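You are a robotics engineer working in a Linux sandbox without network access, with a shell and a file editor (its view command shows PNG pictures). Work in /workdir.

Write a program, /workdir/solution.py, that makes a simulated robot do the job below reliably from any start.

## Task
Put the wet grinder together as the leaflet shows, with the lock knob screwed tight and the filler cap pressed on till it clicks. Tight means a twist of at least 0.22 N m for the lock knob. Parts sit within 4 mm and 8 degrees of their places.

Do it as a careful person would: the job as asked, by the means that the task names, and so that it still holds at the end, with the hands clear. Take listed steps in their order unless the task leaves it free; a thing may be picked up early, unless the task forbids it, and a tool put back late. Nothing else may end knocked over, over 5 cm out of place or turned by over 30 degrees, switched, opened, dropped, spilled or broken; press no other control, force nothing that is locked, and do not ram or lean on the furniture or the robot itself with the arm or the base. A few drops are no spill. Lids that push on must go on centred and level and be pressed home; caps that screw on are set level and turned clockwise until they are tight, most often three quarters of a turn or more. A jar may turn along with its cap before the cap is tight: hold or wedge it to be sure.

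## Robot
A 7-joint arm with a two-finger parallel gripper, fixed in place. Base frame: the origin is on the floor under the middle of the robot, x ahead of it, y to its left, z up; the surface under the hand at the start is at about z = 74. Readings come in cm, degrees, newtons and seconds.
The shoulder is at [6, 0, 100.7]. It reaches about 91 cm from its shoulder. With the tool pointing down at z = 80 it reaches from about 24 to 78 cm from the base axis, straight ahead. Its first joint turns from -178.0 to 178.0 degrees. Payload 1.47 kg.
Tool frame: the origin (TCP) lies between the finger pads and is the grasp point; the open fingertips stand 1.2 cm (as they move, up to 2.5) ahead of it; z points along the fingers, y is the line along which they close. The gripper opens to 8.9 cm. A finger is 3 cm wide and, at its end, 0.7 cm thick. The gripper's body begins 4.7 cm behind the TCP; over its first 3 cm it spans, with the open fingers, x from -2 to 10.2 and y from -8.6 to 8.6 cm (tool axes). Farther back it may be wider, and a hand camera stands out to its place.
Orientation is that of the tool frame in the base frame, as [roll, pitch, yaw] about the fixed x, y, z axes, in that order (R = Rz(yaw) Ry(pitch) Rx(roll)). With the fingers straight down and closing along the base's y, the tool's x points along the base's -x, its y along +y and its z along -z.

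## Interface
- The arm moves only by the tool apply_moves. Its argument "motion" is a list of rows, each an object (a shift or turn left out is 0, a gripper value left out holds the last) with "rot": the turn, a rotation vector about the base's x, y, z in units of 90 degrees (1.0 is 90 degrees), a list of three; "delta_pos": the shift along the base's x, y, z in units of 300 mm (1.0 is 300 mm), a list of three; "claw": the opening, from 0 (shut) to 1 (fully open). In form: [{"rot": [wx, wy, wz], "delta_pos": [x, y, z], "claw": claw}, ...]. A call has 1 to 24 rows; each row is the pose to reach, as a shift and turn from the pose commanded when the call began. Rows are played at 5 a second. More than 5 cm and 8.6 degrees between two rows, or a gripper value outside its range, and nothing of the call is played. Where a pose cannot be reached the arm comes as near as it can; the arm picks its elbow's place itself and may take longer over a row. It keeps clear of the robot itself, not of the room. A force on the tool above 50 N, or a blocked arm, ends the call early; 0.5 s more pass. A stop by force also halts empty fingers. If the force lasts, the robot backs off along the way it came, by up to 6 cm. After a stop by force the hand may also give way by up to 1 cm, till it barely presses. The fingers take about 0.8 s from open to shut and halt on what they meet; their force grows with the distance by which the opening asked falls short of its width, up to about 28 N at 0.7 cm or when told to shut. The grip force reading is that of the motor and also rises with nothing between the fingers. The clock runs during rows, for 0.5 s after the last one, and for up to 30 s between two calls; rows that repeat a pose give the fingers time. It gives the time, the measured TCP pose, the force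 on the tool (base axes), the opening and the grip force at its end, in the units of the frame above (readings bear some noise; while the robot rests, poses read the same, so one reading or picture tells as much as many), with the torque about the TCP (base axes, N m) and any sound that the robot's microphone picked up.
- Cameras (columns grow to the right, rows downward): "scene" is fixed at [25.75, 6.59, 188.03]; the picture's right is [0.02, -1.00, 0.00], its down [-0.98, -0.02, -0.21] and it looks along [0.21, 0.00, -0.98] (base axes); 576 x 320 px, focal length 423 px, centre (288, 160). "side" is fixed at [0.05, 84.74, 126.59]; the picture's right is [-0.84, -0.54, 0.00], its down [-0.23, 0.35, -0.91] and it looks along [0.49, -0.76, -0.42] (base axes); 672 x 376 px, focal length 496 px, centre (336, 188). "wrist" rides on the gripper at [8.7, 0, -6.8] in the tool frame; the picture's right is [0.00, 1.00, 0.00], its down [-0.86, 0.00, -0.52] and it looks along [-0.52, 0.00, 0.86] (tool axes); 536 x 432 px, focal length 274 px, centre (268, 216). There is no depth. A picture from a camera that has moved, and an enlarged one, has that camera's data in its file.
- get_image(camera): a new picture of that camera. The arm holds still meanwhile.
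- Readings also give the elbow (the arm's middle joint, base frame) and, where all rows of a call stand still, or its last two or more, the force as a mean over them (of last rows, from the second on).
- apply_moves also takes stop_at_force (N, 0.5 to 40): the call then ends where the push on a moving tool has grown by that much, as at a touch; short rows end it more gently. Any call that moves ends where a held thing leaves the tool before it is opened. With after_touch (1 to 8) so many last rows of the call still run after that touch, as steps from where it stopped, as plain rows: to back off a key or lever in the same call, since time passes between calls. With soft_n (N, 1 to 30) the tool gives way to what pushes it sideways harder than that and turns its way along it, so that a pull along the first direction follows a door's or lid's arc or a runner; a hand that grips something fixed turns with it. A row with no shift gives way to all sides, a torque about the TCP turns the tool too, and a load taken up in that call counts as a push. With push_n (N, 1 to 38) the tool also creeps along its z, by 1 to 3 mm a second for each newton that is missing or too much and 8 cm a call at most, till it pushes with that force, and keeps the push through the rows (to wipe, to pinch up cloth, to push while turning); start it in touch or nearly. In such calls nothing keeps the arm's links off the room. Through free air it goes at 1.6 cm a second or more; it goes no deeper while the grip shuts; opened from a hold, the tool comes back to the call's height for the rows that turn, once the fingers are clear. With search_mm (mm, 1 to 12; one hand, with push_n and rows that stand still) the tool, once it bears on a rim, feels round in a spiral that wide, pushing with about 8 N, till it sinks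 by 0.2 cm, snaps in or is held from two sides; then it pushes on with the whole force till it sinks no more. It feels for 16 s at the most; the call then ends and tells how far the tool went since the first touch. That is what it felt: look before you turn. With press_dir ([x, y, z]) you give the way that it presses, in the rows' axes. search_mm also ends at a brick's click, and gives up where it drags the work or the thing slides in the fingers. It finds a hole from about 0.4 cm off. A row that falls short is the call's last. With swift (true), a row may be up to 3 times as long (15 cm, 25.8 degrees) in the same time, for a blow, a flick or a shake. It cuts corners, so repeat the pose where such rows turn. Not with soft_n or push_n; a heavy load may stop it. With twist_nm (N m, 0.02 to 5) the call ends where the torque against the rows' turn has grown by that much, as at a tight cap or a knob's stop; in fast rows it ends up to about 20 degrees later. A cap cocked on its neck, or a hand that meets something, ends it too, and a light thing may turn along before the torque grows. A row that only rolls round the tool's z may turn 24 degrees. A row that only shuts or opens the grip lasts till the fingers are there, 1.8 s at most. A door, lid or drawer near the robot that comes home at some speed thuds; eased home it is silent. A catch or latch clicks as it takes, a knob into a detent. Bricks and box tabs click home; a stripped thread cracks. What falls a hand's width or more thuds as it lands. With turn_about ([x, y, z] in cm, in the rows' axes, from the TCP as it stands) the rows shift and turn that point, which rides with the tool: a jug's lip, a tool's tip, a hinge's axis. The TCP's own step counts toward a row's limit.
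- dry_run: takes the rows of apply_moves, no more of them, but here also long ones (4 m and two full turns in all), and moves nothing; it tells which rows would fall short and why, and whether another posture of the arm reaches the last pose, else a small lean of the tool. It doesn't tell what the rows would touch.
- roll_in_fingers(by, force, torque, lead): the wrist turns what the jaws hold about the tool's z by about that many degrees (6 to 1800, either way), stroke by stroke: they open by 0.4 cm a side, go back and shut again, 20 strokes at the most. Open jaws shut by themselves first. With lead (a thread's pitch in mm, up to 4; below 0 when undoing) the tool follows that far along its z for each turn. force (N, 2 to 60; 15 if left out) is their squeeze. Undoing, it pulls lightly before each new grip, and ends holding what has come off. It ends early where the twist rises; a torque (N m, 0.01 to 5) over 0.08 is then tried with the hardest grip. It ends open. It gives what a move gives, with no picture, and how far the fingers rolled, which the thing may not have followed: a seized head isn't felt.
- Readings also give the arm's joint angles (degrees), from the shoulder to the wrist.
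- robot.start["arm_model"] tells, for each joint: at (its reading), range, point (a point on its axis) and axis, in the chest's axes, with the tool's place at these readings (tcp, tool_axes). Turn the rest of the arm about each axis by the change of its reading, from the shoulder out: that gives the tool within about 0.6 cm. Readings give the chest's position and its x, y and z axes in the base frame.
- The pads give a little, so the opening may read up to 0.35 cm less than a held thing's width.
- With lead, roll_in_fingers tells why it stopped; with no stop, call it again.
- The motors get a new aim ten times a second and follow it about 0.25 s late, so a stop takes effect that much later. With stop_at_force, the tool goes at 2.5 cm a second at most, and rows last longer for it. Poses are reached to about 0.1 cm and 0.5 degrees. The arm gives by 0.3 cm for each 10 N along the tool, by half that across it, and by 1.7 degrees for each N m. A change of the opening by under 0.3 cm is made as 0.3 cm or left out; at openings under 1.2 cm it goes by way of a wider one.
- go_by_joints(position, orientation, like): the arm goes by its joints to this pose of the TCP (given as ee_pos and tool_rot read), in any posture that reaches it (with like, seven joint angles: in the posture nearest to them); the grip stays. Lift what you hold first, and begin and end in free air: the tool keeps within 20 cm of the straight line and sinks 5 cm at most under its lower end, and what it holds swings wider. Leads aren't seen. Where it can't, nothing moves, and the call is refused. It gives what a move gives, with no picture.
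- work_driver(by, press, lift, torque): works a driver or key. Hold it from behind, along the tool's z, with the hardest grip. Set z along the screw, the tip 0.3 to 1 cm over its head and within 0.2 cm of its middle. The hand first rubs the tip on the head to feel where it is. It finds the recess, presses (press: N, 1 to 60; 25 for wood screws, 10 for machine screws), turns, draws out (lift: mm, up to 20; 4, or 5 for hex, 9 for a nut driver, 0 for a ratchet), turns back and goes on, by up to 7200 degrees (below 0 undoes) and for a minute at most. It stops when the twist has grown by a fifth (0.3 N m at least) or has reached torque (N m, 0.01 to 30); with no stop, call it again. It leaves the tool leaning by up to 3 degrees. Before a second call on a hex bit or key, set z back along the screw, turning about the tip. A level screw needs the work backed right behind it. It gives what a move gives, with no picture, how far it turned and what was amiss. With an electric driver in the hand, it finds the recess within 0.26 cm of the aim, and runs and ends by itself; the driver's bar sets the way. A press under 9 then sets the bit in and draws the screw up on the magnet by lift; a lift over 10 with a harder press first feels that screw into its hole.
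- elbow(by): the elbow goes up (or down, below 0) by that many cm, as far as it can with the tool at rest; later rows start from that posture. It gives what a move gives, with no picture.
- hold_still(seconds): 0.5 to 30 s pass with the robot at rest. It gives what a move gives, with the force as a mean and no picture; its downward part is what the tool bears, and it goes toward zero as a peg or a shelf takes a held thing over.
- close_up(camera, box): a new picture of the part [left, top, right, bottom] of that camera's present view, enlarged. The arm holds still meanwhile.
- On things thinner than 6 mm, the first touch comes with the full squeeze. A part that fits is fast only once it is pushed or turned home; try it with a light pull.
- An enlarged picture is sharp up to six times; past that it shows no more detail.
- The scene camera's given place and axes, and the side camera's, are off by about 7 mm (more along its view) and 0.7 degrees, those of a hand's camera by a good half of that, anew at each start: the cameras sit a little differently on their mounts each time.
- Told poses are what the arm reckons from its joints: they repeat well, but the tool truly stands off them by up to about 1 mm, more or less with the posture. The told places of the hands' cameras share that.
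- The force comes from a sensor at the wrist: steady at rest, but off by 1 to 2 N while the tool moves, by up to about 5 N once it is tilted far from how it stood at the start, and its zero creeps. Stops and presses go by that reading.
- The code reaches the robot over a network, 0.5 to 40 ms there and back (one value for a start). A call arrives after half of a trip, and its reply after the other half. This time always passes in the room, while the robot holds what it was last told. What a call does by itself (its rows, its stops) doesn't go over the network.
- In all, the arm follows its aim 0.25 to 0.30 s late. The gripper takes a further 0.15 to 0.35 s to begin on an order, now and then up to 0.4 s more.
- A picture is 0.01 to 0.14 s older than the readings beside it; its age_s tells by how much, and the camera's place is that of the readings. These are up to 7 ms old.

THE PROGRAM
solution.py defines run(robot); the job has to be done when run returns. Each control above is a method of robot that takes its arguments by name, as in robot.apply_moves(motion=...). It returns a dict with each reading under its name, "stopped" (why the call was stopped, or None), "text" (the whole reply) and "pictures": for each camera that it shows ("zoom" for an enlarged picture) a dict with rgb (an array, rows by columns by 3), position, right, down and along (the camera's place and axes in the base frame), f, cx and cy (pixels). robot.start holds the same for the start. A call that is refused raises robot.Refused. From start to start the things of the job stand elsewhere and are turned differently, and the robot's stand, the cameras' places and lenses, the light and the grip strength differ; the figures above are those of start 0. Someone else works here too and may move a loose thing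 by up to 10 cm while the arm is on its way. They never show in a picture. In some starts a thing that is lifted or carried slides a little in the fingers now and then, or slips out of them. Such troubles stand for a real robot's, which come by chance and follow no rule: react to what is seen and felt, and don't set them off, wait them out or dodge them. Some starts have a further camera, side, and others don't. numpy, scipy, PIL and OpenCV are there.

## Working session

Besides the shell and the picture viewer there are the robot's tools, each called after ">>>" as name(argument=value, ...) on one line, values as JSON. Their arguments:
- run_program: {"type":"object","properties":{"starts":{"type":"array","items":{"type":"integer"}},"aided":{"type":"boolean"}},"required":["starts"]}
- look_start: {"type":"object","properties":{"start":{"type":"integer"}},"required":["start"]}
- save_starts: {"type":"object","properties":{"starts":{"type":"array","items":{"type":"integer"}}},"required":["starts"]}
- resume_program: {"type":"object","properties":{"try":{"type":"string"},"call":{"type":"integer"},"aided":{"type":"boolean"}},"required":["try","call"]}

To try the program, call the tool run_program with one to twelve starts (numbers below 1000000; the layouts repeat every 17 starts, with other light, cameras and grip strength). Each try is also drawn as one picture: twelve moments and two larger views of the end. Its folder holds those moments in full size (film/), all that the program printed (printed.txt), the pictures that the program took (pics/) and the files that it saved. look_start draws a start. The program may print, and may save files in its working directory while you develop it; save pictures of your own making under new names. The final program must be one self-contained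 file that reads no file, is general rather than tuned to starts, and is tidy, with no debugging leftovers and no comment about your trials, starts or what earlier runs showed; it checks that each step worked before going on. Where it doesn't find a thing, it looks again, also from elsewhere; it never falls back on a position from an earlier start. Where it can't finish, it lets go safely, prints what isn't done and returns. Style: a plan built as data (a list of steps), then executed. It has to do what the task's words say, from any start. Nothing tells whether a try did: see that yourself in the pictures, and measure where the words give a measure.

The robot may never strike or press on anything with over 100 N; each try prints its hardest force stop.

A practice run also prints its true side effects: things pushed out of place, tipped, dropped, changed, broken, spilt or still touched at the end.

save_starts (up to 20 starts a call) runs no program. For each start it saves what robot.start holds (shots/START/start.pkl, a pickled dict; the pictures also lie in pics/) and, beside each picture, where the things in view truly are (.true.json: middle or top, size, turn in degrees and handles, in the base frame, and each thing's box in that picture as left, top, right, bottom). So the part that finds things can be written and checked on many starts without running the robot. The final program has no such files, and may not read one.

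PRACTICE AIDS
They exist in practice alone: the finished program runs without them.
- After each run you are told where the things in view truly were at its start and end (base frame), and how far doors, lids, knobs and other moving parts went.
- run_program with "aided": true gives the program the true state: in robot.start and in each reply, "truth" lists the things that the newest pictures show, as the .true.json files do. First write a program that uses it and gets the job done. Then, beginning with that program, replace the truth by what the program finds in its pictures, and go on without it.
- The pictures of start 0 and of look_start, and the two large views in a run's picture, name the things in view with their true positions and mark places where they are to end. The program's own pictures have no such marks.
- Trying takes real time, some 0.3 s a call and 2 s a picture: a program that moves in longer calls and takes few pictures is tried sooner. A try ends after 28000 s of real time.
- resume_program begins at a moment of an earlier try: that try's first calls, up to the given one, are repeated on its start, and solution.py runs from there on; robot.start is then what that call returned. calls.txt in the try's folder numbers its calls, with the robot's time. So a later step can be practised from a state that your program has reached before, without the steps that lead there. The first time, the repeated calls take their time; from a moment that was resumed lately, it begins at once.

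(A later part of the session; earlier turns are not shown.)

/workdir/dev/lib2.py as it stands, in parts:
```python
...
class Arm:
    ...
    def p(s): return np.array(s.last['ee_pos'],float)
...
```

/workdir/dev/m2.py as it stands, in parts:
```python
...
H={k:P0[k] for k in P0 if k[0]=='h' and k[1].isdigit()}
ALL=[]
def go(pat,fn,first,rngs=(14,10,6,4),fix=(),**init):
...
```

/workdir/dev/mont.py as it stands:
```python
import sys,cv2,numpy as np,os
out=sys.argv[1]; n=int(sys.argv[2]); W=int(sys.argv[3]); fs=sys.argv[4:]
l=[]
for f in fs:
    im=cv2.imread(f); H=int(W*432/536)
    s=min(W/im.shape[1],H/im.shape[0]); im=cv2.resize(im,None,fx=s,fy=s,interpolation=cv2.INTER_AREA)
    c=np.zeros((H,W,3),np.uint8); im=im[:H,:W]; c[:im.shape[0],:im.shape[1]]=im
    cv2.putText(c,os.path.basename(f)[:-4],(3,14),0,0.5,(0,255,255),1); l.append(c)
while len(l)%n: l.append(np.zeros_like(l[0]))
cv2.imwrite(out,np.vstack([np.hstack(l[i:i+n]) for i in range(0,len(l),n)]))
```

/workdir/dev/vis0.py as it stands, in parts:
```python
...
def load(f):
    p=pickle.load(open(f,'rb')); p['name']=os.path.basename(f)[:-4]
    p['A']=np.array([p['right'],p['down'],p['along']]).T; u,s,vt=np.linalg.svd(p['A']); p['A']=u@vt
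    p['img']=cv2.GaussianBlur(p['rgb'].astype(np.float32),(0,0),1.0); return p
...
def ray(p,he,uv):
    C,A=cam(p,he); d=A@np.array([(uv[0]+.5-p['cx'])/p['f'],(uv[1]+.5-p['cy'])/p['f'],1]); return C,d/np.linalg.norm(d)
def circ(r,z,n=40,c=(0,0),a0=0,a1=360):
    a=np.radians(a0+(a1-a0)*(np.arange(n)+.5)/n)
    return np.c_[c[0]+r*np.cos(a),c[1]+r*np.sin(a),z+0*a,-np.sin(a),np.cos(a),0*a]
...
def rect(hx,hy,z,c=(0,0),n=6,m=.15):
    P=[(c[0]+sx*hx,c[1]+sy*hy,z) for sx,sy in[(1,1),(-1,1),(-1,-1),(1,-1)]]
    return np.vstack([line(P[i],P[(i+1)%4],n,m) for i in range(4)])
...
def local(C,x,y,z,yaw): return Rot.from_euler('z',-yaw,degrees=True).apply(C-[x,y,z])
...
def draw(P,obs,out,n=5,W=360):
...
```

View /workdir/dev/m1.png

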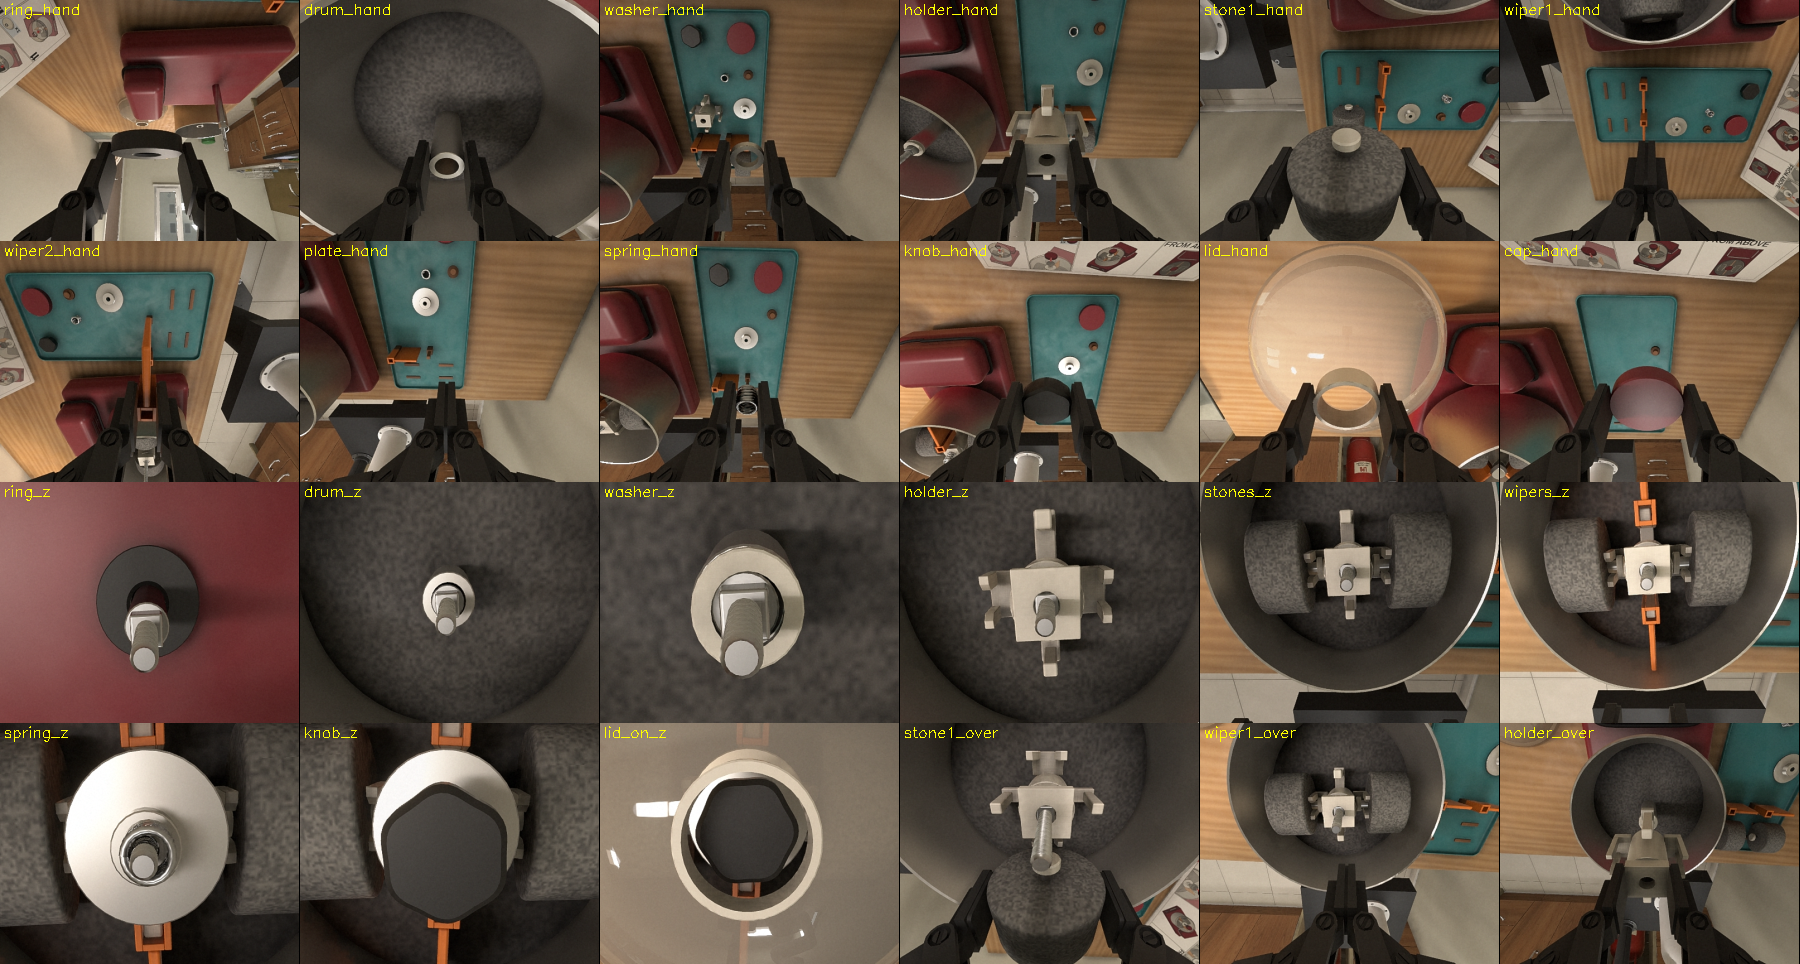

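```bash
cd /workdir; cat > dev/chk.py <<'E'
import pickle,numpy as np
from scipy.spatial.transform import Rotation as Rot
np.set_printoptions(precision=2,suppress=True,linewidth=200)
for s in range(17):
    d=pickle.load(open(f'shots/{s}/start.pkl','rb')); p=d['pictures']['wrist']
    R=Rot.from_euler('xyz',d['tool_rot'],degrees=True).as_matrix()
    if s==0: print(d.keys()); print(d['arm_model']); print({k:v for k,v in p.items() if k!='rgb'})
    print(s,np.array(d['ee_pos']),np.array(d['tool_rot']),R.T@(np.array(p['position'])-d['ee_pos']),R.T@p['along'],round(p['f'],1),p['rgb'].shape,d['chest position'],np.array(d['joint angles']).round())
E
python dev/chk.py; D=runs/008_start0; python dev/mont.py dev/m1.png 3 536 $D/w2.png $D/w5.png $D/w6.png $D/ws1.png $D/wneck1.png runs/019_start0/cap_side.png
```

```text
dict_keys(['stopped', 'text', 'time_s', 'ee_pos', 'tool_rot', 'force', 'moment', 'width', 'grasp_force', 'joint angles', 'elbow', 'chest position', 'chest axes', 'pictures', 'arm_model'])
{'at': [-29.51, 0.57, -2.36, 99.16, 0.02, 80.27, 148.04], 'range': [[-175.0, 175.0], [-116.0, 118.0], [-175.0, 175.0], [-3.0, 181.0], [-175.0, 175.0], [-95.0, 178.0], [-175.0, 175.0]], 'point': [[6.0, 0.0, 0.0], [6.0, 0.0, 0.0], [6.25, -0.14, 29.3], [10.71, -2.91, 29.25], [40.49, -21.43, 31.1], [40.49, -21.43, 31.1], [46.94, -25.44, 21.4]], 'axis': [[0.0, 0.0, 1.0], [0.4926, 0.8703, 0.0], [0.0086, -0.0049, 1.0], [0.528, 0.8492, -0.0004], [0.837, -0.5205, -0.1689], [0.5281, 0.8492, -0.0001], [0.0, -0.0001, -1.0]], 'slides': [False, False, False, False, False, False, False], 'tcp': [46.95, -25.45, 6.42], 'tool_axes': [[-1.0, -0.0015, 0.0], [-0.0015, 1.0, -0.0001], [0.0, -0.0001, -1.0]]}
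{'position': array([ 38.37, -25.48, 113.91]), 'right': array([-0.,  1., -0.]), 'down': array([0.85, 0.  , 0.52]), 'along': array([ 0.52,  0.  , -0.85]), 'f': 273.5, 'cx': 268.0, 'cy': 216.0, 'age_s': 0.097}
0 [ 46.97 -25.44 107.11] [ 180.     0.  -179.9] [ 8.6  -0.02 -6.8 ] [-0.52 -0.    0.85] 273.5 (432, 536, 3) [0.0, -0.02, 100.7] [-30.   1.  -2.  99.   0.  80. 148.]
1 [ 33.8  -13.28 113.24] [-180.     0.  -179.9] [ 8.58 -0.02 -6.79] [-0.52 -0.    0.86] 273.5 (432, 536, 3) [0.01, -0.0, 100.71] [-38. -32.   8. 118.   4.  93. 149.]
2 [  9.79 -42.99 110.08] [ 180.    0. -180.] [ 8.6  -0.01 -6.79] [-0.52 -0.    0.86] 273.5 (432, 536, 3) [-0.03, 0.01, 100.7] [-84.  -9.  -0. 104.  -0.  84.  95.]
3 [ 49.1    0.89 103.96] [180.    0.  179.8] [ 8.59  0.02 -6.77] [-0.52  0.    0.86] 273.5 (432, 536, 3) [-0.0, -0.0, 100.68] [  88.  -37.  -67.  113.  -34.   85. -150.]
4 [ 40.85  25.13 108.2 ] [-180.    0.  180.] [ 8.62  0.07 -6.8 ] [-0.52 -0.    0.86] 273.5 (432, 536, 3) [-0.01, -0.02, 100.71] [  38.  -10.   -2.  108.   -0.   81. -144.]
5 [ 37.86  37.65 110.97] [-180.    -0.1  180. ] [ 8.59  0.04 -6.81] [-0.52  0.    0.86] 273.5 (432, 536, 3) [0.0, 0.0, 100.7] [  49.    4.    0.   89.    0.   87. -130.]
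6 [ 40.92  14.16 102.24] [180.   -0.1 179.9] [ 8.56  0.01 -6.8 ] [-0.52 -0.    0.86] 273.5 (432, 536, 3) [0.0, 0.0, 100.7] [  71.  -27.  -41.  127.  -18.   75. -142.]
7 [ 41.54  -4.06 103.67] [ 179.9    0.  -179.9] [ 8.75 -0.01 -6.79] [-0.52  0.    0.86] 273.5 (432, 536, 3) [-0.01, 0.0, 100.71] [-83. -50.  53. 126.  38.  91. 137.]
8 [ 38.37  -7.77 111.45] [180.   0. 180.] [ 8.72 -0.04 -6.8 ] [-0.52  0.    0.86] 273.5 (432, 536, 3) [-0.01, -0.0, 100.7] [-35. -28.  15. 118.   7.  89. 159.]
9 [ 40.73  22.03 103.96] [ 179.9    0.1 -179.9] [ 8.6   0.01 -6.79] [-0.52 -0.    0.86] 273.5 (432, 536, 3) [0.01, -0.01, 100.7] [  54.  -14.  -20.  119.   -5.   74. -143.]
10 [ 36.78  -7.25 112.15] [179.8   0.  179.8] [ 8.75 -0.01 -6.78] [-0.52 -0.    0.86] 273.5 (432, 536, 3) [-0.01, 0.0, 100.71] [-97. -58.  42. 116.  37. 109. 123.]
11 [ 33.03 -40.64 109.56] [ 179.9    0.  -179.9] [ 8.65  0.12 -6.78] [-0.52 -0.    0.86] 273.5 (432, 536, 3) [-0.0, 0.01, 100.7] [-56.   2.  -1.  93.   0.  85. 124.]
12 [ 44.61 -29.32 104.62] [ 179.9    0.  -179.9] [ 8.68 -0.09 -6.79] [-0.52 -0.    0.86] 273.5 (432, 536, 3) [0.0, 0.01, 100.71] [-35.   1.  -2. 103.   0.  76. 143.]
13 [ 38.65  13.72 106.48] [ 180.     0.1 -179.9] [ 8.61 -0.05 -6.81] [-0.52 -0.    0.86] 273.5 (432, 536, 3) [-0.02, 0.01, 100.7] [  73.  -33.  -38.  124.  -20.   84. -138.]
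14 [ 11.44  40.95 102.93] [-180.     0.  -179.9] [ 8.61 -0.08 -6.78] [-0.52 -0.    0.86] 273.5 (432, 536, 3) [0.0, 0.01, 100.71] [ 82. -13.   0. 120.   0.  73. -98.]
15 [ 39.06  -3.51 109.45] [179.9  -0.1 179.9] [ 8.74 -0.07 -6.77] [-0.52  0.    0.86] 273.5 (432, 536, 3) [-0.0, 0.0, 100.69] [-95. -62.  46. 118.  42. 108. 128.]
16 [ 38.98  20.74 107.43] [180.   -0.1 179.7] [ 8.55  0.01 -6.81] [-0.52  0.    0.86] 273.5 (432, 536, 3) [-0.0, -0.0, 100.71] [  58.  -19.  -22.  117.   -7.   81. -141.]
```

View /workdir/dev/m1.png

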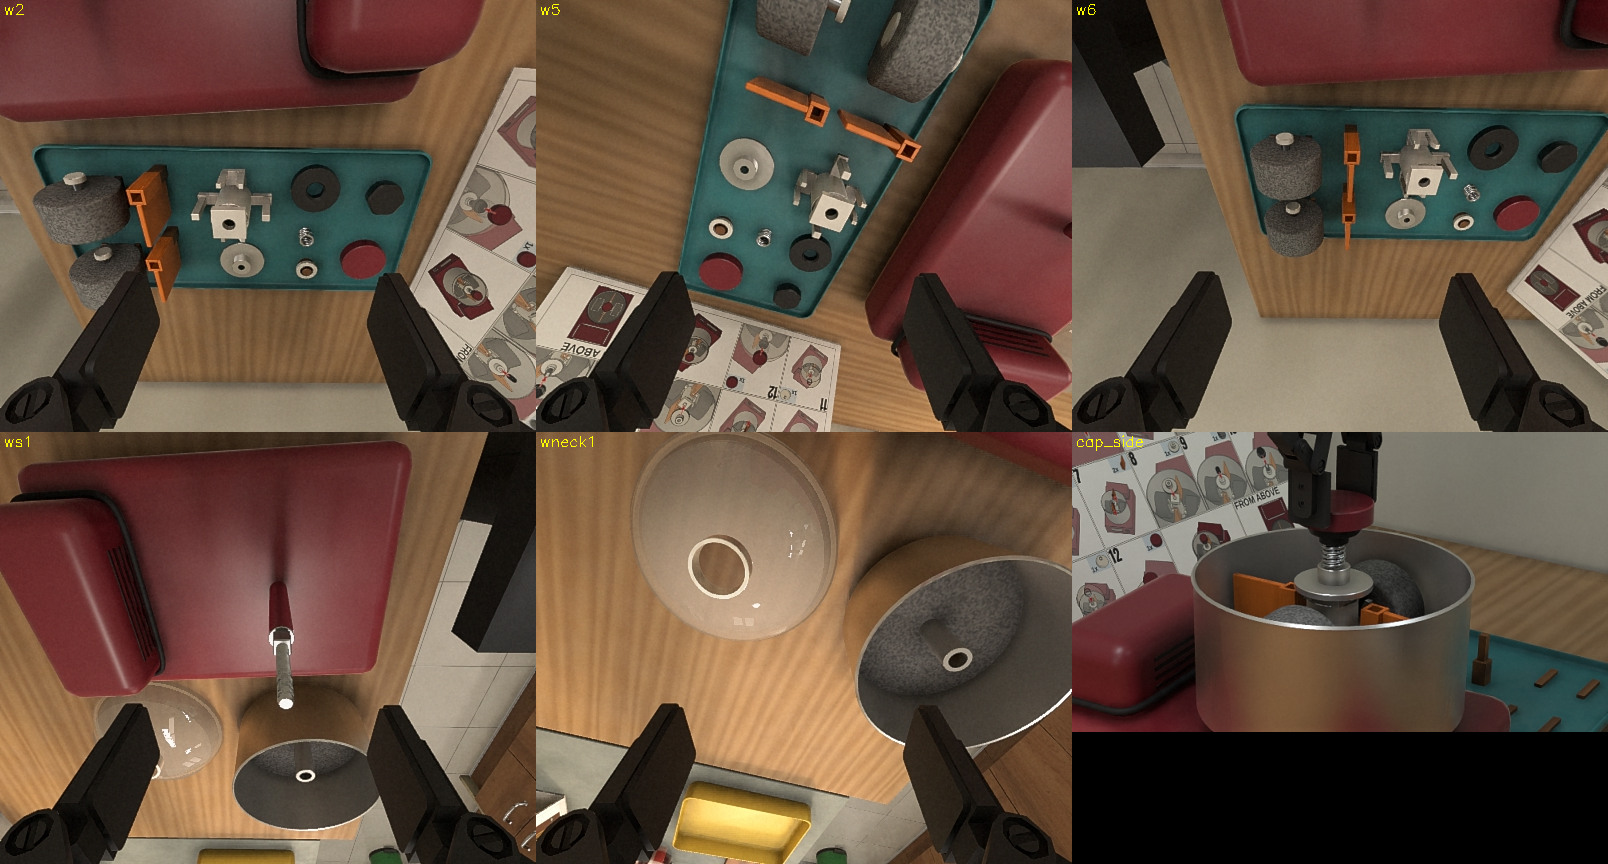

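```bash
cd /workdir/dev; cat > m6.py <<'E'
exec(open('m2.py').read().split("go('ring")[0])
go('w[12456]',lambda P,C:rect(P['a1'],P['b1'],0,n=14,m=.12),xy,rngs=(6,4,3),x=51.4,y=-14.9,z=75.6,a=-1,a1=21,b1=10)
go('ws[0-5]',lambda P,C:rect(P['a1'],P['b1'],0,n=14,m=.12),xy,rngs=(8,6,4),x=49.4,y=10.5,z=81.0,a=3,a1=16.4,b1=11)
def lobes(P,C):
    t=np.radians(np.arange(0,360,6.)); r=P['r']+P['b']*np.cos(6*t); dr=-6*P['b']*np.sin(6*t)
    T=np.c_[dr*np.cos(t)-r*np.sin(t),dr*np.sin(t)+r*np.cos(t),0*t]; T/=np.linalg.norm(T,axis=1)[:,None]
    return np.c_[r*np.cos(t),r*np.sin(t),0*t,T]
go('knob_[347]',lobes,xy,x=67.9,y=-10.1,z=76.6,r=1.8,b=.09,a=-1)
go('wneck?',lambda P,C:circ(P['r'],0,60),xy,rngs=(5,3),x=63.6,y=37.2,z=74.3,r=10.7)
draw(H,ALL,'m1.png',4,420)
he=np.array([H['h%d'%i] for i in range(6)])
def G(n,uv,z):
    C,d=ray(load(D+n+'.pkl'),he,uv); return C+d*(z-C[2])/d[2]
print('leaf foot',G('w2',(514,68),74),G('w2',(408,305),74),G('w5',(32,268),74),G('w5',(304,344),74))
for z in (86,87,88,89):
  print(z,[local(G('ws1',uv,z),49.4,10.5,0,3)[:2] for uv in [(65,75),(135,250),(75,262)]],[local(G('w2',uv,z),49.4,10.5,0,3)[:2] for uv in [(320,50),(470,40)]])
E
python m6.py; python mont.py m2.png 2 800 ../start0/pics/000_side.png ../shots/4/pics/000_side.png ../runs/022_start0/lid_side.png ../runs/009_start0/ring_side.png
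```

```text
w[12456] {'x': 51.443, 'y': -14.979, 'z': 75.185, 'a': -0.848, 'a1': 20.919, 'b1': 9.917}
ws[0-5] {'x': 49.917, 'y': 10.538, 'z': 80.659, 'a': 3.286, 'a1': 16.37, 'b1': 11.031}
knob_[347] {'x': 67.932, 'y': -10.114, 'z': 76.601, 'r': 1.899, 'b': 0.075, 'a': -0.738}
wneck? {'x': 63.555, 'y': 37.206, 'z': 75.089, 'r': 10.427}
leaf foot [77.946  2.312 74.   ] [ 76.688 -29.542  74.   ] [ 75.666 -39.898  74.   ] [78.031  2.674 74.   ]
86 [array([ 9.444, -7.965]), array([9.127, 7.13 ]), array([15.596,  8.384])] [array([ 8.22 , -7.278]), array([15.907, -7.219])]
87 [array([ 8.765, -7.997]), array([8.464, 6.372]), array([14.622,  7.566])] [array([ 8.061, -7.271]), array([15.29 , -7.217])]
88 [array([ 8.087, -8.03 ]), array([7.801, 5.614]), array([13.648,  6.747])] [array([ 7.902, -7.265]), array([14.673, -7.214])]
89 [array([ 7.409, -8.063]), array([7.138, 4.856]), array([12.675,  5.929])] [array([ 7.743, -7.259]), array([14.056, -7.211])]
```

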